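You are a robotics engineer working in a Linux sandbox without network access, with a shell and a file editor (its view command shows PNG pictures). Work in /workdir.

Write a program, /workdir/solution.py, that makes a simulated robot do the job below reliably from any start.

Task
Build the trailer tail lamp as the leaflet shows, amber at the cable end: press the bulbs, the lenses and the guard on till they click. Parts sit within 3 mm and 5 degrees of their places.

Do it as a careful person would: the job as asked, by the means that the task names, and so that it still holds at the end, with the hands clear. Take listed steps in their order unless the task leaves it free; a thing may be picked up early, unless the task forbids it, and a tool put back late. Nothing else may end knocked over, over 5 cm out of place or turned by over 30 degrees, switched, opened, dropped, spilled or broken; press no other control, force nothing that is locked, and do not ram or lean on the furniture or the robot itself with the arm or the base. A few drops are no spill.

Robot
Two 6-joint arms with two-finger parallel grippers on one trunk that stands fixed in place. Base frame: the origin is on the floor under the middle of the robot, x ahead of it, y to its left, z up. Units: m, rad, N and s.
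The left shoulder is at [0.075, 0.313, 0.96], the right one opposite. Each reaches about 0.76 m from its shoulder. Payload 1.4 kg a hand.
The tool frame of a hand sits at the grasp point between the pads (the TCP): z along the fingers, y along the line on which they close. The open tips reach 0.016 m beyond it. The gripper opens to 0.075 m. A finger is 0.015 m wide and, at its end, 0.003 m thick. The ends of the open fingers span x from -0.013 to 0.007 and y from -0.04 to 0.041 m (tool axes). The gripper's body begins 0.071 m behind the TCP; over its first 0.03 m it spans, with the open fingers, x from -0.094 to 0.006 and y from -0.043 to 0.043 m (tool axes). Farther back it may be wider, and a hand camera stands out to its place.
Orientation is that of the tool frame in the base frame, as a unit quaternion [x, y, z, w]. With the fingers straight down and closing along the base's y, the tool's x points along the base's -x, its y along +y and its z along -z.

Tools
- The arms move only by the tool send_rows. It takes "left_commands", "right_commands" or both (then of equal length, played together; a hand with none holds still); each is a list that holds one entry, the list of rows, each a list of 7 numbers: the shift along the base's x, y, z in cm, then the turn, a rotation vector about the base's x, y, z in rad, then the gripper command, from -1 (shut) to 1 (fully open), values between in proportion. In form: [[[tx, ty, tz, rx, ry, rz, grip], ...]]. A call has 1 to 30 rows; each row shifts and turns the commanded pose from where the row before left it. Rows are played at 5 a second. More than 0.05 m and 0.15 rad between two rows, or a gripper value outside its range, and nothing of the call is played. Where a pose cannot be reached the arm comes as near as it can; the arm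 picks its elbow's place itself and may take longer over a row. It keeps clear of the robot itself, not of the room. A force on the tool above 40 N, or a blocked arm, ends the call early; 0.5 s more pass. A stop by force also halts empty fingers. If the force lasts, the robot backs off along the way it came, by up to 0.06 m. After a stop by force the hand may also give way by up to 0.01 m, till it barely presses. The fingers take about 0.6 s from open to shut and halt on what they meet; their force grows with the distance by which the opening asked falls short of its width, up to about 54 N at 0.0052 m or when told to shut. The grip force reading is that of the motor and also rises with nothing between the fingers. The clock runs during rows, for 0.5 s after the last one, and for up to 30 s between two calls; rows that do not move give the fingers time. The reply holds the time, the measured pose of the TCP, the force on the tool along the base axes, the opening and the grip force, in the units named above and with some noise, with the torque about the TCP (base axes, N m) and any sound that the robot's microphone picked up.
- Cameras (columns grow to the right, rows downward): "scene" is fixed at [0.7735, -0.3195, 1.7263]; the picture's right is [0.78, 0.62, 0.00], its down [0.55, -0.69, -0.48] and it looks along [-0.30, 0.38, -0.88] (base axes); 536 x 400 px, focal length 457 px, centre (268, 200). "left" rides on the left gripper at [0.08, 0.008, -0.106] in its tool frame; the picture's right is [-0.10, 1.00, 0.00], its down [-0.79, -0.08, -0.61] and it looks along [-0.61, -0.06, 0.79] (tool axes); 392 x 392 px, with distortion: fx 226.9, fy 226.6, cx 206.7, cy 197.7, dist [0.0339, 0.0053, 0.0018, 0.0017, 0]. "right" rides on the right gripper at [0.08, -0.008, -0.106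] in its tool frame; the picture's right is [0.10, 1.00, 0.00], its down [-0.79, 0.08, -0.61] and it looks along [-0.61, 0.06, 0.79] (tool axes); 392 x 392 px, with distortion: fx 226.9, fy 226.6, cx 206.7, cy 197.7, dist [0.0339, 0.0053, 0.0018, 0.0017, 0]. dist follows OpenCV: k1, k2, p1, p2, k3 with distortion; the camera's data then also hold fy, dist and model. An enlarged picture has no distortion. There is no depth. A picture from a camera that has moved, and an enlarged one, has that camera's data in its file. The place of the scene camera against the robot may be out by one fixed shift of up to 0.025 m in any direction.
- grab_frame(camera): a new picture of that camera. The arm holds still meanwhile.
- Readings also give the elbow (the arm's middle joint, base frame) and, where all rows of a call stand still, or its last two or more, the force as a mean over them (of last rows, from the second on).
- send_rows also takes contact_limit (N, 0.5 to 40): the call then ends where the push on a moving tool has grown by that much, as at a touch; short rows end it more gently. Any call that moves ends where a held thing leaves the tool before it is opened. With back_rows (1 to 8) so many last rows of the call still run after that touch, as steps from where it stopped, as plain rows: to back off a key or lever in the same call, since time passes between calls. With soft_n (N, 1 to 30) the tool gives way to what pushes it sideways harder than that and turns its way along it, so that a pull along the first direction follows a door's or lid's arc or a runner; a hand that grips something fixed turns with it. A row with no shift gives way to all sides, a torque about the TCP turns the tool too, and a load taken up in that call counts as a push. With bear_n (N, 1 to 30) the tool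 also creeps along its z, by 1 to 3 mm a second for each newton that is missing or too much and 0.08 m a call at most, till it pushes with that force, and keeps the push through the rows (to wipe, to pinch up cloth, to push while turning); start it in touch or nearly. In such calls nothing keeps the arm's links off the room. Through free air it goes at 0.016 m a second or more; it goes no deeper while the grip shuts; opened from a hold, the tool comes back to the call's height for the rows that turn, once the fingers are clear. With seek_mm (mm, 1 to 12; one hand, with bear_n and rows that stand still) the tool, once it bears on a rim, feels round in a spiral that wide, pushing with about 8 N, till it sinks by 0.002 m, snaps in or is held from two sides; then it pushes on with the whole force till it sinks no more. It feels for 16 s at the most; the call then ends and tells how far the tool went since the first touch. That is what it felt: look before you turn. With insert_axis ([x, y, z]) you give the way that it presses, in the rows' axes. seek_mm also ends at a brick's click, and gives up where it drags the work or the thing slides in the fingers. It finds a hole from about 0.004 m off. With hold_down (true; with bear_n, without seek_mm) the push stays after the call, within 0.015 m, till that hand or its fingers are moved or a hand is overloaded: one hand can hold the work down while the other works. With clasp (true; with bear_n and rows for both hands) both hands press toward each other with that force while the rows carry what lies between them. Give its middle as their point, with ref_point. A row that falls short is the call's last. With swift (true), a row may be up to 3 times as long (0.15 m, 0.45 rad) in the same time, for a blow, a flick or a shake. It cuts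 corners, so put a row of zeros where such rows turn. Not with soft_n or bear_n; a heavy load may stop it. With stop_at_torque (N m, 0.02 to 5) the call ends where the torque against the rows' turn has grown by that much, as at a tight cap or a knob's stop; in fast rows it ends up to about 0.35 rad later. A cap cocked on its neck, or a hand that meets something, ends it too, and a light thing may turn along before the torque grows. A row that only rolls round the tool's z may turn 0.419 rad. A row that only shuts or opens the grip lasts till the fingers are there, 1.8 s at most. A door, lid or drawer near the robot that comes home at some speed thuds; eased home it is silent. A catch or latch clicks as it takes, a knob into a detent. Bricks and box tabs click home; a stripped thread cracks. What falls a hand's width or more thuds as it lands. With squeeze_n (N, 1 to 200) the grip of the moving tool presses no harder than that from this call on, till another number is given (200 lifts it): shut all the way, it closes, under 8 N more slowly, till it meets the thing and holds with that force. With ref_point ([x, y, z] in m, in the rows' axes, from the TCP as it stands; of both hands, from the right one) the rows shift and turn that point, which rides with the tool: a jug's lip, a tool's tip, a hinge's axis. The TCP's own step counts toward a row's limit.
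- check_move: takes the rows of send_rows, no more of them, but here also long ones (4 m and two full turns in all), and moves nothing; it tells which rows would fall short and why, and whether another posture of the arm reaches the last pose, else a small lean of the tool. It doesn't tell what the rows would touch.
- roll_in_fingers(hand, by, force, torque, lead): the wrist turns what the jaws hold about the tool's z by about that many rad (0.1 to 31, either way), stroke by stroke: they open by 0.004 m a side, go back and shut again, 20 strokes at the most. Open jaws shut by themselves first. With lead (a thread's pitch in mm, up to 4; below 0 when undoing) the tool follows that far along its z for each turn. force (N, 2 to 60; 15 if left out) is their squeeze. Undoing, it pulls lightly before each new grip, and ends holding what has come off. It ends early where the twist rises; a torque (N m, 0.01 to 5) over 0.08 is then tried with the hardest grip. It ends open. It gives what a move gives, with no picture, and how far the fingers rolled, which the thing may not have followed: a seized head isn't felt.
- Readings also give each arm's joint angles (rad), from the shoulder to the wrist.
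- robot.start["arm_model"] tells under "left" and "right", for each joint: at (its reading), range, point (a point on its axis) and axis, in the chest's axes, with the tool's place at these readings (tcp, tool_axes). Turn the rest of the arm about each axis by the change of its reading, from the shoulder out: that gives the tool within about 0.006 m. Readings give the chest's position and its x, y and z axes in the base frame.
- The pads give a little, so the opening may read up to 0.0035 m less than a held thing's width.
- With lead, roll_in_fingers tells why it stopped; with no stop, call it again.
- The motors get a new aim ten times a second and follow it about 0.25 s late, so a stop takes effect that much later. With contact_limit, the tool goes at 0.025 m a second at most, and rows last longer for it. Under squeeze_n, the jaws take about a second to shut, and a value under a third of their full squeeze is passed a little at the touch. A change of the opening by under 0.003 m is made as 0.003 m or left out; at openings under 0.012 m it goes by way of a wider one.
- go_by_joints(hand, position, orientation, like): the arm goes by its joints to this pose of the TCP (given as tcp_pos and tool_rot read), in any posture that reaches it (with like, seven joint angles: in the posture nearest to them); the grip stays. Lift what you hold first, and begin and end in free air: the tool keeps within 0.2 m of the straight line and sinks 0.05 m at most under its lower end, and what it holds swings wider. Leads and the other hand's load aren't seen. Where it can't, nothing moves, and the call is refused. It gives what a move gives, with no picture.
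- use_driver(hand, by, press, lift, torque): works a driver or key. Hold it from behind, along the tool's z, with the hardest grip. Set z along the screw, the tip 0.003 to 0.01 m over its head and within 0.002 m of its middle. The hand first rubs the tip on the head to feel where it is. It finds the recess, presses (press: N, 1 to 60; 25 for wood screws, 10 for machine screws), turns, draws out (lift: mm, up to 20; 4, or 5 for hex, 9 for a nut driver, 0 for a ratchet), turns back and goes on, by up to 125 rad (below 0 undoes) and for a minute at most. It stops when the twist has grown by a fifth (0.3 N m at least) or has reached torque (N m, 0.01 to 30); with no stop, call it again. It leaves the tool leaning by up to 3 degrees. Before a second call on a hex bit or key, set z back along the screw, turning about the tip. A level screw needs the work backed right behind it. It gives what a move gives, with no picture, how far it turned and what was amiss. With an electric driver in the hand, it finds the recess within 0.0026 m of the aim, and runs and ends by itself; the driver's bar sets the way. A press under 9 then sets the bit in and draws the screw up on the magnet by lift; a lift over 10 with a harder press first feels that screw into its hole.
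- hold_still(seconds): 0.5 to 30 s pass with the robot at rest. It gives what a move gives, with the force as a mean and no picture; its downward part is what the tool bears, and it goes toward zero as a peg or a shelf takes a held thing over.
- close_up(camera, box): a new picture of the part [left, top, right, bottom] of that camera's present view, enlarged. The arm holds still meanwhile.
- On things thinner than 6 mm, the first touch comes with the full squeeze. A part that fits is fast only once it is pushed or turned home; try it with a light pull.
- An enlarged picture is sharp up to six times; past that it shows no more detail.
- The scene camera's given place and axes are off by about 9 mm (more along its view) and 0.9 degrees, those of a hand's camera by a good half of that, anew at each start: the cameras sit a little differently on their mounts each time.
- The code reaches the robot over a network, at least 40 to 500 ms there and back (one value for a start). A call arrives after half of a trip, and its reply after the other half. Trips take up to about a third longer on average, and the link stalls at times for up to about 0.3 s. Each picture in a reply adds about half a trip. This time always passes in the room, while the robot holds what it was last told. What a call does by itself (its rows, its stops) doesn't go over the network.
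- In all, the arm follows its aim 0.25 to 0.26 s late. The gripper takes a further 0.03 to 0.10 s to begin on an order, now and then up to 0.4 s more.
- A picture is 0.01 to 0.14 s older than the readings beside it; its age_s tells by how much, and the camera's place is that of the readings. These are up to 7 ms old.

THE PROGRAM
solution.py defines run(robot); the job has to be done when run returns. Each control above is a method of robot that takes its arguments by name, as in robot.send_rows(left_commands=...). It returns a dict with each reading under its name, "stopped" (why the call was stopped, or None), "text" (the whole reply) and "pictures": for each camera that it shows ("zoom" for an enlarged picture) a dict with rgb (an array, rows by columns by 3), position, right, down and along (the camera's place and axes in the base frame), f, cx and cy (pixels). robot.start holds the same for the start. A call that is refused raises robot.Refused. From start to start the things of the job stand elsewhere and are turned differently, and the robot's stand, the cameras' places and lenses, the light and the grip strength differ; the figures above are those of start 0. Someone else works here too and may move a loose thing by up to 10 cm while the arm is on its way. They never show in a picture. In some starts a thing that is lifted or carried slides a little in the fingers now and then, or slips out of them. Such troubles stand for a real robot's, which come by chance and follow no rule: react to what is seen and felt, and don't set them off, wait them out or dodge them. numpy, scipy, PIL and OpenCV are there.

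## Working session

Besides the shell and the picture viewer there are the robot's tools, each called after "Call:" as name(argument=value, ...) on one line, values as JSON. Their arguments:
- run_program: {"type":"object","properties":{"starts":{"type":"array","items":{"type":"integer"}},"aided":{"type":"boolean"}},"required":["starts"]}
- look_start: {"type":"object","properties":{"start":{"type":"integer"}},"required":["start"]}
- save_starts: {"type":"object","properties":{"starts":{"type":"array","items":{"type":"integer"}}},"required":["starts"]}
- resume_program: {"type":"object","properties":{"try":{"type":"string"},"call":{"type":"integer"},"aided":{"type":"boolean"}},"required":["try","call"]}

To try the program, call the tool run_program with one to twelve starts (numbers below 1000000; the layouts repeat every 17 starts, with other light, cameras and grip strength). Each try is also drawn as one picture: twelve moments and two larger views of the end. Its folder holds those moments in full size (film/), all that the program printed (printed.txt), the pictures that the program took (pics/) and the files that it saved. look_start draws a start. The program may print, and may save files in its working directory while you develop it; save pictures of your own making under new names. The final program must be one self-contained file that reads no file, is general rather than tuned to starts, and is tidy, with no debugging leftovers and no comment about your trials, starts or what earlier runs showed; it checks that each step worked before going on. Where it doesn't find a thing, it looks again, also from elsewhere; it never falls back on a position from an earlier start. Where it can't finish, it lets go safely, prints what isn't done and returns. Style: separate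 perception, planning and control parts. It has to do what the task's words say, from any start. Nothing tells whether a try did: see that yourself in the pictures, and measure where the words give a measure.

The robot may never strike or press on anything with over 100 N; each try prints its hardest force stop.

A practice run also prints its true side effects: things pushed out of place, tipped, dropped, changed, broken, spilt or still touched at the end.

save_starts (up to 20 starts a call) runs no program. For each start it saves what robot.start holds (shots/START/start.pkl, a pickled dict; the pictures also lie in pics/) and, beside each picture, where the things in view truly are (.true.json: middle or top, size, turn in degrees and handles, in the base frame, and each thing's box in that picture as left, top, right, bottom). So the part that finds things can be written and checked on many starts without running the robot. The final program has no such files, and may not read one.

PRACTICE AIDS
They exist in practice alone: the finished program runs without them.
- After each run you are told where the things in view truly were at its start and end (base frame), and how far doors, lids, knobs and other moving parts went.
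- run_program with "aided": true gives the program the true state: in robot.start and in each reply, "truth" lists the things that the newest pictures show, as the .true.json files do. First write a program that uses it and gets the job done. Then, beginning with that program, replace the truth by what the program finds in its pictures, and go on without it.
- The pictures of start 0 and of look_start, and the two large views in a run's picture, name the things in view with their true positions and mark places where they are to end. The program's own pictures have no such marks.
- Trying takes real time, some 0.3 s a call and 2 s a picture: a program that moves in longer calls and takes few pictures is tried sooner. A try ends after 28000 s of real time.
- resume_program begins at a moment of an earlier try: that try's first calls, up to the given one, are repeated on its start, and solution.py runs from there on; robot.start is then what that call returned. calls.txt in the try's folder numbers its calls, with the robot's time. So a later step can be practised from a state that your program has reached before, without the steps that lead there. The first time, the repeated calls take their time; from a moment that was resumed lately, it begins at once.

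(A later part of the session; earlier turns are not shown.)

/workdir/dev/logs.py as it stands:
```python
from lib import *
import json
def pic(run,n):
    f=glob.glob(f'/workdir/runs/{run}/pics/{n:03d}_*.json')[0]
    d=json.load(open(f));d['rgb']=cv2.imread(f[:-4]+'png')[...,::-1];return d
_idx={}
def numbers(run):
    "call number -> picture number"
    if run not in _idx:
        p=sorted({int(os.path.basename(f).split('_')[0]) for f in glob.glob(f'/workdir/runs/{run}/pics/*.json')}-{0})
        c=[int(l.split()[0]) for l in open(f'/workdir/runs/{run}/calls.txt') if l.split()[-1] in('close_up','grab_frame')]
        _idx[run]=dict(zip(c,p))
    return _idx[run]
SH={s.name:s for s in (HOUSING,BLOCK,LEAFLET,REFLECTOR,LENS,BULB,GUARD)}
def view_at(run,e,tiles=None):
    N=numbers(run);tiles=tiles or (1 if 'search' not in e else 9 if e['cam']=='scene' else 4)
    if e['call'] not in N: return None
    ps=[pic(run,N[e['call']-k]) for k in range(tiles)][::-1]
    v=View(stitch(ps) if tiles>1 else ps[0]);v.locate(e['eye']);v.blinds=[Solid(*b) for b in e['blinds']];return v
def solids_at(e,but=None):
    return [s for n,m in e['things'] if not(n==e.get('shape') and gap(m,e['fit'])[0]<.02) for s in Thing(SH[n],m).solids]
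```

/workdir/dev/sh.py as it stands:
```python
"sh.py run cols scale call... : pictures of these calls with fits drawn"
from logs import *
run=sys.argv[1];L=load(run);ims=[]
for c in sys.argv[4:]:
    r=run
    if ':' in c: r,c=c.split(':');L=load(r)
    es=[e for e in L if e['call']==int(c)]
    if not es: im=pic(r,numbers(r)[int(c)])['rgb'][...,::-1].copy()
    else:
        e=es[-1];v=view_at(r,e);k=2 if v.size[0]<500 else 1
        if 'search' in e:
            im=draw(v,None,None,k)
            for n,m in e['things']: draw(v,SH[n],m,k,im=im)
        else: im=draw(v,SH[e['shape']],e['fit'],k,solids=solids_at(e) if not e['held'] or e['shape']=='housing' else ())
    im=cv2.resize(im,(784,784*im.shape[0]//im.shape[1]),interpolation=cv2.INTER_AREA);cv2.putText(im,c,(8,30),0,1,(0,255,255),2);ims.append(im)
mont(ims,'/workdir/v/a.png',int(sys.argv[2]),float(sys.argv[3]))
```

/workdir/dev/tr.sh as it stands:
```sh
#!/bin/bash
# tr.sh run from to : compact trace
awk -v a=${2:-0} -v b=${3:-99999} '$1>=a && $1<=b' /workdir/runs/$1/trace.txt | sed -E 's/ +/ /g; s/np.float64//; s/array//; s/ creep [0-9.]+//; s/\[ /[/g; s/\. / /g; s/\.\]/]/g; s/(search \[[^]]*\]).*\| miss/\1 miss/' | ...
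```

Call:
run_program(starts=[26,25,17,20], aided=true)

```text
start 26: the program ran to its end; ended at 875 s after 333 calls; force stops 0; side effects: none; picture: runs/026_start26/film.png
truly, at the start (base frame, m): tail lamp housing middle [0.446, 0.087, 0.757], turned -94.0 degrees; reflector middle [0.32, 0.251, 0.751], turned -35.0 degrees; reflector middle [0.602, 0.324, 0.751], turned -48.0 degrees; reflector middle [0.461, 0.396, 0.751], turned -17.0 degrees; reflector middle [0.525, 0.321, 0.751], turned -82.0 degrees; amber bulb middle [0.262, 0.012, 0.75], turned -110.0 degrees; amber lens middle [0.428, -0.269, 0.763], turned 174.0 degrees; clear bulb middle [0.246, 0.159, 0.75], turned -169.0 degrees; red lens middle [0.574, -0.367, 0.763], turned -102.0 degrees; clear bulb middle [0.33, -0.13, 0.75], turned -126.0 degrees; red lens middle [0.454, -0.182, 0.763], turned -7.0 degrees; clear bulb middle [0.257, -0.046, 0.75], turned -132.0 degrees; white lens middle [0.608, -0.118, 0.763], turned -36.0 degrees; stone guard middle [0.567, 0.097, 0.771], turned -82.0 degrees
truly, at the end (base frame, m): tail lamp housing middle [0.446, 0.087, 0.757], turned -94.0 degrees; reflector middle [0.452, 0.17, 0.769], turned -53.0 degrees; reflector middle [0.438, -0.034, 0.769], turned -128.0 degrees; reflector middle [0.447, 0.101, 0.769], turned 138.0 degrees; reflector middle [0.442, 0.033, 0.769], turned 129.0 degrees; amber bulb middle [0.262, 0.012, 0.75], turned -110.0 degrees; amber lens middle [0.428, -0.269, 0.763], turned 174.0 degrees; red lens middle [0.574, -0.367, 0.763], turned -102.0 degrees; clear bulb middle [0.33, -0.13, 0.75], turned -126.0 degrees; red lens middle [0.454, -0.182, 0.763], turned -7.0 degrees; clear bulb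 middle [0.257, -0.046, 0.75], turned -132.0 degrees; white lens middle [0.608, -0.118, 0.763], turned -36.0 degrees; stone guard middle [0.609, 0.124, 0.771], turned -83.0 degrees
Setback: no  reflector can be taken
Setback: no  reflector can be taken
Setback: no  reflector can be taken
Setback: no  reflector can be taken
Setback: no  reflector can be taken
Not done: reflector, amber bulb, clear bulb, clear bulb, clear bulb, amber lens, red lens, red lens, clear lens, guard

start 25: the program ran to its end; ended at 432 s after 168 calls; force stops 0; side effects: tl bulb0 is still touched; picture: runs/026_start25/film.png
truly, at the start (base frame, m): tail lamp housing middle [0.38, 0.24, 0.757], turned -90.0 degrees; reflector middle [0.19, 0.29, 0.751], turned -20.0 degrees; reflector middle [0.459, 0.507, 0.751], turned -19.0 degrees; reflector middle [0.572, 0.392, 0.751], turned 17.0 degrees; reflector middle [0.445, 0.596, 0.751], turned 39.0 degrees; amber bulb middle [0.265, 0.192, 0.765], turned -90.0 degrees; amber lens middle [0.437, -0.142, 0.763], turned -120.0 degrees; clear bulb middle [0.303, 0.311, 0.75], turned -66.0 degrees; red lens middle [0.634, -0.183, 0.763], turned -4.0 degrees; clear bulb middle [0.314, 0.115, 0.75], turned -8.0 degrees; red lens middle [0.483, 0.054, 0.763], turned -71.0 degrees; clear bulb middle [0.265, 0.248, 0.765], turned -90.0 degrees; white lens middle [0.602, -0.088, 0.763], turned -26.0 degrees; stone guard middle [0.493, 0.269, 0.771], turned 90.0 degrees
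truly, at the end (base frame, m): tail lamp housing middle [0.38, 0.24, 0.757], turned -90.0 degrees; reflector middle [0.38, 0.118, 0.769], turned -157.0 degrees; reflector middle [0.379, 0.254, 0.769], turned 158.0 degrees; reflector middle [0.379, 0.186, 0.769], turned -68.0 degrees; reflector middle [0.379, 0.322, 0.769], turned -146.0 degrees; amber bulb middle [0.1, 0.561, 1.018], turned 58.0 degrees; amber lens middle [0.437, -0.142, 0.763], turned -120.0 degrees; clear bulb middle [0.303, 0.311, 0.75], turned -66.0 degrees; red lens middle [0.634, -0.183, 0.763], turned -4.0 degrees; clear bulb middle [0.314, 0.115, 0.75], turned -8.0 degrees; red lens middle [0.483, 0.054, 0.763], turned -71.0 degrees; clear bulb middle [0.265, 0.248, 0.765], turned -90.0 degrees; white lens middle [0.602, -0.088, 0.763], turned -26.0 degrees; stone guard middle [0.493, 0.269, 0.771], turned 90.0 degrees
Setback: there is no place to put the bulb
Setback: there is no place to put the bulb
Setback: there is no place to put the bulb
Setback: there is no place to put the bulb
Setback: there is no place to put the bulb
Not done: amber bulb, clear bulb, clear bulb, clear bulb, amber lens, red lens, red lens, clear lens, guard

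start 17: the program ran to its end; ended at 2722 s after 1106 calls; force stops 0; side effects: none; picture: runs/026_start17/film.png
truly, at the start (base frame, m): tail lamp housing middle [0.447, 0.146, 0.757], turned -47.0 degrees; reflector middle [0.525, 0.489, 0.751], turned -58.0 degrees; reflector middle [0.284, 0.591, 0.751], turned 8.0 degrees; reflector middle [0.408, 0.361, 0.751], turned 56.0 degrees; reflector middle [0.35, 0.416, 0.751], turned 67.0 degrees; amber bulb middle [0.365, 0.027, 0.75], turned 163.0 degrees; amber lens middle [0.645, -0.171, 0.763], turned -83.0 degrees; clear bulb middle [0.271, 0.19, 0.75], turned -65.0 degrees; red lens middle [0.739, -0.074, 0.763], turned 46.0 degrees; clear bulb middle [0.389, -0.02, 0.75], turned -113.0 degrees; red lens middle [0.65, -0.053, 0.763], turned -137.0 degrees; clear bulb middle [0.303, 0.08, 0.75], turned 131.0 degrees; white lens middle [0.682, 0.058, 0.763], turned -64.0 degrees; stone guard middle [0.542, 0.213, 0.771], turned 143.0 degrees
truly, at the end (base frame, m): tail lamp housing middle [0.447, 0.146, 0.757], turned -47.0 degrees; reflector middle [0.531, 0.057, 0.769], turned -84.0 degrees; reflector middle [0.484, 0.106, 0.769], turned -73.0 degrees; amber lens middle [0.391, 0.205, 0.785], turned -54.0 degrees; clear bulb middle [0.531, 0.057, 0.778], turned -173.0 degrees; red lens middle [0.289, 0.341, 0.763], turned 100.0 degrees; clear bulb middle [0.484, 0.106, 0.778], turned 179.0 degrees; red lens middle [0.438, 0.156, 0.785], turned 178.0 degrees; white lens middle [0.682, 0.058, 0.763], turned -64.0 degrees; stone guard middle [0.542, 0.213, 0.771], turned 143.0 degrees
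Setback: the fingers missed the bulb
Setback: the bulb did not go into its seat
Not done: red lens, clear lens, guard

start 20: the program ran to its end; ended at 651 s after 290 calls; force stops 0; side effects: tl bulb2 is still touched; picture: runs/026_start20/film.png
truly, at the start (base frame, m): tail lamp housing middle [0.437, -0.334, 0.757], turned -89.0 degrees; reflector middle [0.422, -0.063, 0.751], turned 160.0 degrees; reflector middle [0.636, -0.255, 0.751], turned 92.0 degrees; reflector middle [0.638, -0.048, 0.751], turned -80.0 degrees; reflector middle [0.59, -0.138, 0.751], turned 6.0 degrees; amber bulb middle [0.275, -0.327, 0.75], turned -18.0 degrees; amber lens middle [0.306, -0.578, 0.763], turned -20.0 degrees; clear bulb middle [0.3, -0.134, 0.75], turned 143.0 degrees; red lens middle [0.619, -0.704, 0.763], turned 175.0 degrees; clear bulb middle [0.345, -0.517, 0.75], turned -44.0 degrees; red lens middle [0.466, -0.602, 0.763], turned -74.0 degrees; clear bulb middle [0.261, -0.264, 0.75], turned 89.0 degrees; white lens middle [0.606, -0.597, 0.763], turned 7.0 degrees; stone guard middle [0.54, -0.386, 0.771], turned -88.0 degrees
truly, at the end (base frame, m): tail lamp housing middle [0.437, -0.334, 0.757], turned -89.0 degrees; reflector middle [0.436, -0.252, 0.769], turned 89.0 degrees; reflector middle [0.438, -0.456, 0.769], turned 41.0 degrees; reflector middle [0.437, -0.388, 0.769], turned 159.0 degrees; reflector middle [0.436, -0.32, 0.769], turned -77.0 degrees; amber bulb middle [0.435, -0.252, 0.778], turned 99.0 degrees; amber lens middle [0.306, -0.578, 0.763], turned -20.0 degrees; clear bulb middle [0.436, -0.32, 0.778], turned 123.0 degrees; red lens middle [0.619, -0.704, 0.763], turned 175.0 degrees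; clear bulb middle [0.128, -0.557, 1.007], turned -173.0 degrees; red lens middle [0.466, -0.602, 0.763], turned -74.0 degrees; clear bulb middle [0.261, -0.264, 0.75], turned 89.0 degrees; white lens middle [0.606, -0.597, 0.763], turned 7.0 degrees; stone guard middle [0.54, -0.386, 0.771], turned -88.0 degrees
Setback: there is no place to put the bulb
Setback: there is no place to put the bulb
Setback: there is no place to put the bulb
Setback: there is no place to put the bulb
Setback: there is no place to put the bulb
Not done: clear bulb, clear bulb, amber lens, red lens, red lens, clear lens, guard
```

```bash
cd /workdir; W=260 dev/tr.sh 026_start17 0 1200 | grep -v "fit \|in hand\|miss " | cut -c1-260 | tail -n +8
```

```text
 51 shut 45.2
 53 PUT left cost 0.0 tilt 12 az -48 at [420 188 769] w 46
 64 inspect True
 64 === FIT reflector -0.034 t=169
 64 FETCH left cost 0.0 tilt 11 az -25 at [384 402 740] w 46
 73 shut 45.2
 75 PUT left cost 0.0 tilt 12 az -47 at [466 138 769] w 46
 86 inspect True
 86 === FIT reflector 0.034 t=216
 86 FETCH left cost 0.0 tilt 12 az 81 at [440 345 740] w 46
 96 shut 45.2
 98 PUT left cost 0.0 tilt 12 az -47 at [511 87 769] w 46
 112 inspect True
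 112 === FIT reflector 0.102 t=276
 112 FETCH left cost 0.2 tilt 42 az -22 at [561 471 740] w 46
 124 shut 45.0
 126 PUT left cost 0.0 tilt 42 az -47 at [556 36 769] w 46
 140 inspect True
 140 === FIT bulb amber -0.102 t=339
 140 FETCH left cost 6.1 tilt 4 az -115 at [392 5 752] w 26
 149 shut 23.8
 151 PUT left cost inf tilt 45 az 46 at [420 187 794] w 26
 151 LAY left cost 3.1 tilt 5 az 44 at [398 341 752] w 26
 160 FETCH left cost 0.3 tilt -28 az 89 at [398 341 752] w 24
 167 !!! SETBACK the fingers missed the bulb
 167 FETCH left cost 1.4 tilt -23 az 89 at [396 339 752] w 24
 176 shut 22.6
 178 PUT left cost 0.0 tilt 54 az 17 at [420 187 794] w 24
 188 PRESS left cost 0.1 tilt 8 az -47 at [419 188 786] w 0
 191 shut 0.0
 201 TEXT ['heard: snap']
 202 push 0.1,-0.4,-1.4(3,-1,7) 0.1,-0.2,-2.0(2,-0,10) -0.2,-0.0,-2.4(2,-0,12) -0.7,0.2,-2.6(-1,1,13) -1.3,0.4,-3.0(-1,0,14) -0.8,-0.4,-4.3(1,-0,17) -0.0,-0.4,-2.2(0,-0,4)
 203 === FIT bulb clear -0.034 t=493
 203 FETCH left cost 1.2 tilt -33 az -103 at [326 59 752] w 24
 211 shut 22.6
 213 PUT left cost 0.0 tilt 45 az -47 at [466 138 794] w 24
 228 PRESS left cost 0.1 tilt 8 az -48 at [465 137 786] w 0
 231 shut 0.0
 242 TEXT ['heard: snap']
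 243 push 0.3,-0.0,-1.1(2,-0,6) 0.0,-0.1,-1.5(5,-0,9) -0.3,-0.0,-2.0(3,-1,10) -0.9,-0.0,-2.7(-2,1,12) -0.9,0.0,-3.1(-1,1,15) -0.9,0.3,-3.6(0,1,17) -1.0,0.4,-4.1(0,0,18) -0.7,-0.3,-5.3(0,0,21) 0.6,0.6,-1.6(2,-1,5)
 244 === FIT bulb clear 0.034 t=586
 244 FETCH left cost 4.4 tilt 24 az 10 at [419 -36 752] w 24
 253 shut 22.4
 255 PUT left cost inf tilt 76 az -47 at [511 87 794] w 24
 255 LAY left cost 3.4 tilt 25 az 89 at [319 322 752] w 24
 263 FETCH left cost 0.3 tilt -28 az 89 at [319 322 752] w 24
 272 shut 22.6
 274 PUT left cost 0.0 tilt 50 az -17 at [511 87 794] w 24
 284 PRESS left cost 0.1 tilt 8 az -47 at [509 87 786] w 0
 287 shut 0.0
 298 TEXT ['heard: snap']
 299 push 0.7,-0.3,-1.1(6,-2,6) 0.1,-0.1,-2.0(5,-1,9) -0.8,0.2,-2.3(-3,2,10) -0.7,0.3,-3.1(-4,2,12) -0.6,0.1,-3.5(2,-1,15) -1.0,0.8,-4.3(-3,2,16) -1.8,0.6,-4.9(-4,2,18) -0.3,-0.1,-6.0(0,-0,21) 0.7,0.3,-1.8(-4,2,1)
 300 === FIT bulb clear 0.102 t=722
 300 FETCH left cost 5.0 tilt -10 az 0 at [292 178 752] w 24
 309 shut 23.2
 311 PUT left cost inf tilt -78 az 38 at [557 37 794] w 24
 311 LAY left cost 3.5 tilt -9 az -108 at [318 322 752] w 24
 320 FETCH left cost 0.3 tilt -28 az 59 at [318 322 752] w 24
 329 shut 22.6
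 331 PUT left cost 0.0 tilt 50 az -17 at [557 37 794] w 24
 342 !!! SETBACK the bulb did not go into its seat
 342 PUT left cost 0.0 tilt 50 az 16 at [555 35 794] w 24
 353 PRESS left cost 0.3 tilt 18 az -48 at [555 35 786] w 0
 356 shut 0.0
 367 TEXT ['heard: snap']
 368 push -0.5,1.5,0.0(1,0,3) -0.3,0.6,-0.9(3,-0,6) -0.4,-0.0,-1.5(3,-0,8) -0.3,0.1,-2.2(4,-2,10) -1.2,0.8,-3.2(-4,4,10) -0.7,0.7,-3.8(-1,1,14) -1.7,1.0,-5.6(-4,3,15) -0.4,0.7,0.2(-5,3,-2)
 369 === FIT lens amber -0.102 t=886
 369 FETCH right cost 1.7 tilt 32 az 40 at [666 -192 740] w 56
 369 CALIBRATE right
 377 find_housing ('0.79', ([495.6, 105.4, 745.1]), (-47.3)) cpu 1
 399 model 9 11 [-0 18 -11 6 -0 23 -1 -1 11 18 -9 7 -11 -0 -22 1 6 10 -2 9 7]
 399 FETCH right cost 0.5 tilt 32 az 35 at [666 -192 740] w 56
 411 shut 55.0
 413 PUT right cost 0.4 tilt 32 az 67 at [420 187 765] w 56
 425 PRESS left cost 0.1 tilt 8 az -47 at [420 187 762] w 0
 431 shut 0.0
 441 TEXT ['heard: snap']
 442 push 0.4,-0.6,-1.2(1,1,6) 0.1,-0.3,-2.1(2,-0,7) 0.1,0.2,-2.4(1,-0,11) -0.3,0.2,-2.6(2,-1,13) -0.5,0.1,-2.9(2,-0,16) -0.6,0.8,-3.4(2,-1,17) -0.4,-0.1,-4.5(1,0,18) 0.7,-0.2,-2.1(2,-0,5)
 443 === FIT lens red -0.034 t=1077
 443 FETCH right cost 1.2 tilt 42 az 46 at [673 -75 740] w 56
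 455 shut 55.2
 457 PUT right cost 1.0 tilt 42 az -2 at [466 138 765] w 56
 471 PRESS left cost 0.1 tilt 8 az -48 at [466 136 762] w 0
 477 shut 0.0
 487 TEXT ['heard: snap']
 488 push -0.1,0.0,-1.1(1,0,5) -0.4,-0.1,-1.6(0,1,8) -0.2,0.2,-2.1(2,-0,11) -0.5,0.0,-2.6(2,1,14) -0.7,0.0,-3.1(-2,1,14) -0.8,0.2,-3.5(-0,1,17) -1.0,0.5,-4.9(1,0,19) -0.0,0.5,-1.6(1,0,4)
 489 === FIT lens red 0.034 t=1198
 489 FETCH right cost 6.1 tilt 59 az 15 at [762 -99 740] w 54
 506 shut 55.0
 508 PUT right cost 0.0 tilt 59 az 82 at [512 87 765] w 54
 508 LAY right cost 4.2 tilt 59 az 65 at [319 322 740] w 54
 520 FETCH left cost 0.1 tilt 0 az 65 at [319 322 740] w 56
 525 !!! LOST lens [318.8 322.3 740 ]
 530 FETCH left cost 8.1 tilt 44 az 76 at [318 328 786] w 56
 533 !!! LOST lens [318.2 327.7 786 ]
 544 FETCH left cost 0.1 tilt 0 az 42 at [323 327 740] w 56
 547 !!! LOST lens [322.9 326.6 740 ]
 552 FETCH left cost 0.1 tilt 0 az -37 at [322 328 740] w 56
 558 !!! LOST lens [321.8 326.6 740 ]
 563 FETCH left cost 0.1 tilt 0 az 23 at [325 326 740] w 56
 566 !!! LOST lens [324.6 326.4 740 ]
 585 FETCH left cost 0.1 tilt 0 az -36 at [321 328 740] w 56
 593 !!! LOST lens [321.6 326.6 740 ]
 605 FETCH left cost 0.1 tilt 0 az 68 at [321 328 740] w 56
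 610 !!! LOST lens [320.6 328.5 740 ]
 615 FETCH left cost 0.1 tilt 0 az -41 at [320 327 740] w 56
 621 !!! LOST lens [322.1 326.7 740 ]
 626 FETCH left cost 0.1 tilt 0 az 24 at [323 325 740] w 56
 629 !!! LOST lens [323.4 324.7 740 ]
 634 FETCH left cost 0.1 tilt 0 az 31 at [322 328 740] w 56
 640 !!! LOST lens [322.8 326.5 740 ]
 645 FETCH left cost 0.1 tilt 0 az 24 at [324 326 740] w 56
 650 !!! LOST lens [322.7 326.5 740 ]
 661 FETCH left cost 0.1 tilt 0 az 69 at [323 326 740] w 56
 665 !!! LOST lens [323 326.1 740 ]
 683 FETCH left cost 0.1 tilt 0 az 31 at [321 331 740] w 56
 690 !!! LOST lens [322.8 326.7 740 ]
 707 FETCH left cost 0.1 tilt 0 az -67 at [324 330 740] w 56
 716 !!! LOST lens [321.6 326.5 740 ]
 722 FETCH left cost 0.1 tilt 0 az -45 at [322 328 740] w 56
 728 !!! LOST lens [321.8 326.7 740 ]
 738 FETCH left cost 0.1 tilt 0 az 51 at [322 327 740] w 56
 741 !!! LOST lens [322.5 326.6 740 ]
 746 FETCH left cost 0.1 tilt 0 az 26 at [324 325 740] w 56
 752 !!! LOST lens [322.8 326.6 740 ]
 769 FETCH left cost 0.1 tilt 0 az 71 at [320 329 740] w 56
 774 !!! LOST lens [320.4 329.1 740 ]
 791 FETCH left cost 0.1 tilt 0 az -78 at [321 332 740] w 56
 799 !!! LOST lens [321.4 326.9 740 ]
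 817 FETCH left cost 0.1 tilt 0 az -43 at [323 334 740] w 56
 822 FETCH left cost 0.1 tilt 0 az 27 at [322 327 740] w 56
 827 !!! LOST lens [322.6 326.8 740 ]
 832 FETCH left cost 0.1 tilt 0 az -37 at [322 329 740] w 56
 838 !!! LOST lens [321.7 326.7 740 ]
 856 FETCH left cost 0.1 tilt 0 az 77 at [321 329 740] w 56
 861 !!! LOST lens [321 329 740]
 878 FETCH left cost 0.1 tilt 0 az -36 at [321 332 740] w 56
 885 !!! LOST lens [321.9 326.7 740 ]
 895 FETCH left cost 0.1 tilt 0 az 53 at [323 326 740] w 56
 898 !!! LOST lens [322.8 325.9 740 ]
 903 FETCH left cost 0.1 tilt 0 az -80 at [321 327 740] w 56
 907 !!! LOST lens [321.1 326.7 740 ]
 925 FETCH left cost 0.1 tilt 0 az 92 at [321 329 740] w 56
 930 !!! LOST lens [320.6 329.2 740 ]
 935 FETCH left cost 0.1 tilt 0 az 33 at [321 327 740] w 56
 940 !!! LOST lens [322.6 326.6 740 ]
 945 FETCH left cost 0.1 tilt 0 az 33 at [324 327 740] w 56
 950 !!! LOST lens [322.7 326.7 740 ]
 955 FETCH left cost 0.1 tilt 0 az 27 at [324 324 740] w 56
 961 !!! LOST lens [322.8 326.7 740 ]
 972 FETCH left cost 0.1 tilt 0 az 36 at [323 322 740] w 56
 975 !!! LOST lens [322.7 322 740 ]
 985 FETCH left cost 0.1 tilt 0 az -71 at [321 327 740] w 56
 992 !!! LOST lens [321.8 326.8 740 ]
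 998 FETCH left cost 0.1 tilt 0 az 55 at [322 328 740] w 56
1001 !!! LOST lens [322.2 328 740 ]
1012 FETCH left cost 0.1 tilt 0 az 63 at [323 329 740] w 56
1016 !!! LOST lens [322.6 329.2 740 ]
1033 FETCH left cost 0.1 tilt 0 az -36 at [321 329 740] w 56
1043 !!! LOST lens [322 326.8 740 ]
1061 FETCH left cost 0.1 tilt 0 az -40 at [321 332 740] w 56
1070 !!! LOST lens [322 326.7 740 ]
1076 FETCH left cost 0.1 tilt 0 az -51 at [322 327 740] w 56
1084 !!! LOST lens [322.3 326.1 740 ]
1096 FETCH left cost 0.1 tilt 0 az -41 at [320 332 740] w 56
1104 !!! LOST lens [321.7 326.6 740 ]
1106 END t=2722 cpu=274
```

```bash
cd /workdir && W=200 dev/tr.sh 026_start26 165 250; echo; W=200 dev/tr.sh 026_start25 150 170;  echo; W=200 dev/tr.sh 026_start20 268 292
```

```text
 170 search [460 -8 760] miss ['reflector'] cpu 5
 176 search [490 35 760] miss ['reflector'] cpu 5
 181 search [452 -89 760] miss [] cpu 4
 181 FETCH None
 181 !!! LOST reflector [240.3 -91 763 ]
 181 !!! SETBACK no reflector can be taken
 186 search [252 -80 760] miss ['reflector'] cpu 6
 191 search [242 -80 760] miss ['reflector'] cpu 5
 197 search [188 -43 760] miss ['reflector'] cpu 5
 203 search [423 -36 760] miss ['reflector'] cpu 5
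 203 CALIBRATE right
 211 find_housing ('0.94', ([461.9, 93.8, 740.9]), (-92.8)) cpu 2
 213 fit housing sup 0.66 q 0.56 [-4.2 1.9 1.3] [0 -36 11]
 215 fit housing sup 0.84 q 0.70 [-1.7 1 -1.3] [-0 12 3]
 217 fit housing sup 0.69 q 0.56 [1.1 1.2 3 ] [6 -32 2]
 220 fit housing sup 0.78 q 0.41 [0.1 -1.2 -0.1] [4 -16 -2]
 222 fit housing sup 0.74 q 0.62 [-0.7 -0.5 -3.2] [-7 -2 -3]
 224 fit housing sup 0.71 q 0.63 [0.1 0.6 -0.3] [2 -12 2]
 227 fit housing sup 0.80 q 0.69 [0.6 -1 0.6] [-6 -2 -0]
 229 fit housing sup 0.78 q 0.71 [-0.2 0.3 0.2] [7 5 2]
 231 fit housing sup 0.57 q 0.24 [1.3 -1.2 1 ] [-11 -10 11]
 233 fit housing sup 0.61 q 0.41 [-1.7 2 -1.2] [5 0 5]
 233 model 11 11 [0 11 -5 11 -4 0 5 -0 4 28 8 1 -5 -8 18 4 3 -0 -6 -8 -7]
 238 search [220 -280 760] miss ['reflector'] cpu 5
 246 search [424 86 760] miss [] cpu 6
 246 FETCH None
 246 !!! LOST reflector [191.2 31.6 763 ]
 246 !!! SETBACK no reflector can be taken

 153 miss 1.8/1.4 0.2/-0.8 | v 0.3/-0.7 0.3/-0.7
 153 fit housing sup 0.53 q 0.46 [-0.6 1.6 0.5] [-1 -8 -6]
 154 fit reflector sup 0.95 q 0.93 [-0.7 0.3 2.3] [1 -1 -0]
 154 inspect True
 154 === FIT bulb amber -0.102 t=387
 154 FETCH left cost 0.0 tilt 14 az -71 at [258 177 773] w 24
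 157 fit bulb sup 0.66 q 0.80 [1.7 -5.4 -8.7] [0 0 -21]
 161 miss 1.4/1.4 1.6/-0.9 0.9/0.9 |
 161 fit bulb sup 0.81 q 0.82 [0.1 -0.2 -7.5] [-0 0 46]
 164 miss v 1.0/-0.8 1.0/-0.8
 164 shut 23.0
 166 fit bulb sup 0.83 q 0.84 [-2 0.8 4 ] [85 -70 -9]
 166 in hand [0 0 0 0 0 0]
 166 PUT left cost inf tilt 17 az -87 at [374 306 794] w 24
 166 LAY None
 166 !!! SETBACK there is no place to put the bulb
 166 PUT left cost inf tilt 17 az -87 at [374 306 794] w 24
 166 LAY None
 166 !!! SETBACK there is no place to put the bulb
 166 PUT left cost inf tilt 17 az -87 at [374 306 794] w 24
 166 LAY None
 166 !!! SETBACK there is no place to put the bulb
 166 PUT left cost inf tilt 17 az -87 at [374 306 794] w 24
 166 LAY None
 166 !!! SETBACK there is no place to put the bulb
 166 PUT left cost inf tilt 17 az -87 at [374 306 794] w 24
 166 LAY None
 166 !!! SETBACK there is no place to put the bulb
 166 LAY None
 168 END t=432 cpu=39

 274 miss 5.6/12.2 0.5/-0.2 |
 274 TEXT ['heard: snap']
 275 push -0.4,-0.2,0.1(-1,0,6) -0.2,-0.0,-0.3(-0,1,8) -0.8,0.1,-0.7(-3,0,10) -0.6,0.1,-1.0(-2,-0,12) -0.6,0.0,-1.4(-1,-0,14) -1.2,-0.1,-2.7(1,0,17) -0.5,-0.1,-0.6(2,0,5)
 276 === FIT bulb clear 0.034 t=614
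 276 FETCH right cost 3.7 tilt 24 az 46 at [343 -545 752] w 24
 280 fit bulb sup 0.95 q 0.89 [0.6 0.2 0.9] [-1 0 12]
 282 miss 0.7/2.6 |
 282 fit bulb sup 0.95 q 0.86 [0 -0.1 0.8] [-0 1 -2]
 286 miss v 0.7/1.7 0.7/0.4 0.7/0.4
 286 shut 22.6
 288 fit bulb sup 0.88 q 0.82 [-1.8 -0.9 1.3] [-230 198 -10]
 288 in hand [0 0 0 0 0 0]
 288 PUT right cost inf tilt -36 az -89 at [444 -411 794] w 24
 288 LAY None
 288 !!! SETBACK there is no place to put the bulb
 288 PUT right cost inf tilt -36 az -89 at [444 -411 794] w 24
 288 LAY None
 288 !!! SETBACK there is no place to put the bulb
 288 PUT right cost inf tilt -36 az -89 at [444 -411 794] w 24
 288 LAY None
 288 !!! SETBACK there is no place to put the bulb
 288 PUT right cost inf tilt -36 az -89 at [444 -411 794] w 24
 288 LAY None
 288 !!! SETBACK there is no place to put the bulb
 288 PUT right cost inf tilt -36 az -89 at [444 -411 794] w 24
 288 LAY None
 288 !!! SETBACK there is no place to put the bulb
 288 LAY None
 290 END t=650 cpu=48
```

```bash
cd /workdir && W=150 dev/tr.sh 026_start17 506 548 | grep -v "FETCH\|search"; echo; W=170 dev/tr.sh 026_start26 100 165 | tail -32
```

```text
 506 miss v 1.6/-3.2(-8,-4,2N) 1.6/-3.2(-8,-4,2N)
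 506 shut 55.0
 508 fit lens sup 0.82 q 0.89 [-0.8 -1.8 1 ] [-4 -1 -3]
 508 in hand [2.4 0.1 2.2 -9.5 3.9 -7.7]
 508 PUT right cost 0.0 tilt 59 az 82 at [512 87 765] w 54
 508 LAY right cost 4.2 tilt 59 az 65 at [319 322 740] w 54
 511 fit lens sup 0.76 q 0.86 [0.8 1.3 0.5] [29 -17 -23]
 511 in hand [2.7 0 1.9 -30.5 37.4 -16.4]
 520 miss 2.9/-3.5(-2,-5,1N) 0.6/0.7 | v 0.8/1.7(-3,-5,3N) 2.3/1.3(-2,-6,2N) 3.3/1.2 4.0/2.1(-2,-6,3N)
 525 fit lens sup 0.40 q 0.65 [3.6 5.7 -4.1] [-1 -5 33]
 525 !!! LOST lens [318.8 322.3 740 ]
 533 fit lens sup 0.40 q 0.56 [3.6 -1.4 -8.9] [-3 -0 32]
 533 !!! LOST lens [318.2 327.7 786 ]
 547 fit lens sup 0.51 q 0.71 [-0 0.4 -2.4] [-2 2 -12]
 547 !!! LOST lens [322.9 326.6 740 ]

 119 PUT left cost 0.0 tilt 12 az -92 at [464 50 769] w 46
 122 fit housing sup 0.89 q 0.45 [-0.8 -0.7 0.3] [-1 -6 -2]
 123 fit reflector sup 0.89 q 0.82 [-0 0.6 0.4] [3 3 -0]
 123 in hand [2 -0.1 1.3 -10.2 7.1 -3.2]
 131 miss 2.4/8.4 1.6/-1.3 0.4/0.6 | v 0.5/0.5 0.5/0.5
 131 fit housing sup 0.86 q 0.60 [0.4 0.1 0.2] [-3 -7 0]
 132 fit reflector sup 0.96 q 0.91 [-0.5 0.6 2.4] [2 -1 0]
 132 inspect True
 132 === FIT reflector 0.102 t=300
 132 FETCH left cost 0.0 tilt 22 az -12 at [619 341 740] w 46
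 135 fit reflector sup 0.89 q 0.86 [-0.9 1.9 3.5] [1 -10 -0]
 140 miss 1.3/0.3 2.4/-6.3 1.9/3.3 0.9/-0.9 |
 140 fit reflector sup 0.87 q 0.84 [-0.5 0.1 3.4] [1 -6 -0]
 144 miss v 0.3/4.4 0.3/-0.9 0.3/-0.9
 144 shut 45.1
 146 fit reflector sup 0.92 q 0.78 [0.7 1 -0.5] [0 -6 0]
 146 in hand [3.6 -0.1 0.9 -0.7 7.8 -6.9]
 146 PUT left cost 0.0 tilt 22 az -92 at [460 -18 769] w 46
 148 fit housing sup 0.91 q 0.41 [-0.4 -0.7 -0.4] [-4 -3 -5]
 149 fit reflector sup 0.91 q 0.82 [0.1 -0.1 -0 ] [-1 -2 0]
 149 in hand [3.6 -0.1 0.9 0.8 8.9 -7.4]
 161 miss 7.7/14.0 1.4/0.1 1.0/-1.2 2.2/2.3 2.7/-4.5(-6,6,1N) 1.0/-1.8(-11,8,-0N) | v 1.1/1.9 1.1/0.8 1.1/0.8
 161 fit housing sup 0.81 q 0.26 [0.1 0.1 -0.1] [-5 -3 3]
 162 fit reflector sup 0.26 q 0.53 [0.6 -1 2.2] [-1 -3 -0]
 162 inspect False
 163 fit housing sup 0.81 q 0.27 [-0 0 0] [-4 -4 0]
 164 fit reflector sup 0.26 q 0.53 [0.6 -0.9 2.3] [-1 -2 -0]
 164 inspect False
 164 !!! TAKE BACK
 164 FETCH None
 164 !!! LOST reflector [459.3 -18.7 758 ]
 164 !!! SETBACK no reflector can be taken
```

```bash
cd /workdir/dev && export OMP_NUM_THREADS=1 && python3 sh.py 026_start17 3 0.62 525 547 558 026_start26:162 026_start25:161 166
```

```text
Traceback (most recent call last):
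  File "/workdir/dev/sh.py", line 10, in <module>
    e=es[-1];v=view_at(r,e);k=2 if v.size[0]<500 else 1
                                   ^^^^^^
AttributeError: 'NoneType' object has no attribute 'size'
```

View /workdir/v/a.png

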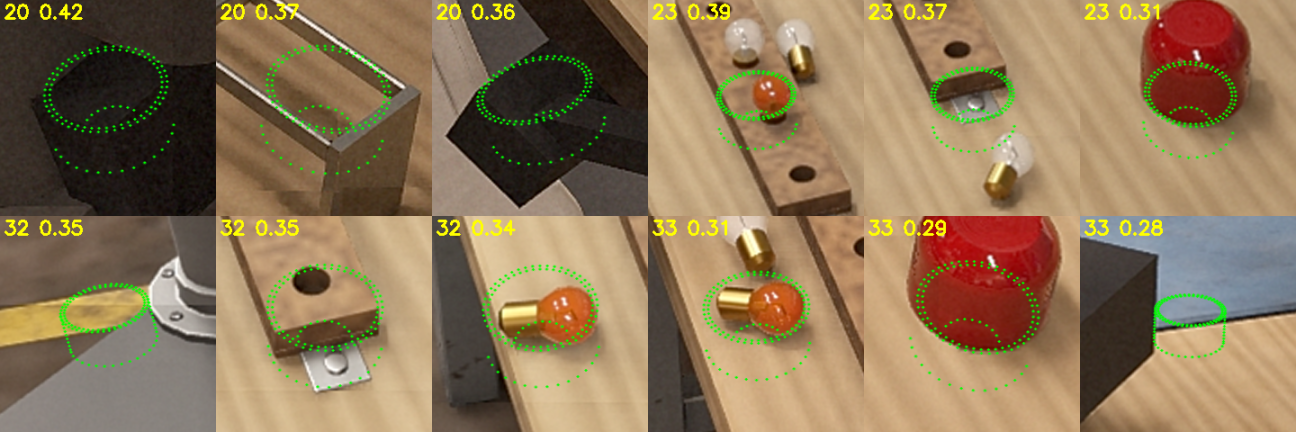

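```bash
cd /workdir/runs && for r in 026_start17 026_start26; do ls $r/pics/*.png | wc -l; grep -c "close_up\|grab_frame" $r/calls.txt; ls $r/pics | tail -3; ls $r/pics | sort -n | tail -2; done; ls 026_start17; ls 026_start17/pics | head -30 | tr '\n' ' '; du -sh .; df -h /workdir | tail -1
```

```text
453
450
998_zoom.png
999_zoom.json
999_zoom.png
1173_zoom.json
1173_zoom.png
160
157
374_zoom.png
375_zoom.json
375_zoom.png
375_zoom.json
375_zoom.png
calls.txt
ck
film
film.png
log.pkl
pics
printed.txt
solution.py
trace.txt
000_left.json 000_left.png 000_right.json 000_right.png 000_scene.json 000_scene.png 007_zoom.json 007_zoom.png 008_zoom.json 008_zoom.png 009_zoom.json 009_zoom.png 010_zoom.json 010_zoom.png 011_zoom.json 011_zoom.png 012_zoom.json 012_zoom.png 014_zoom.json 014_zoom.png 015_zoom.json 015_zoom.png 016_zoom.json 016_zoom.png 020_zoom.json 020_zoom.png 021_zoom.json 021_zoom.png 022_zoom.json 022_zoom.png 1.8G	.
/dev/vda        252G  3.4G   78G   5% /
```

```bash
cd /workdir/dev && export OMP_NUM_THREADS=1 && sed -i 's/^    r=run$/    r=run=c.split(":")[0] if ":" in c else run/' sh.py && python3 sh.py 026_start17 3 0.62 525 547 558 026_start26:162 026_start25:161 166
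```

```text
(no output)
```

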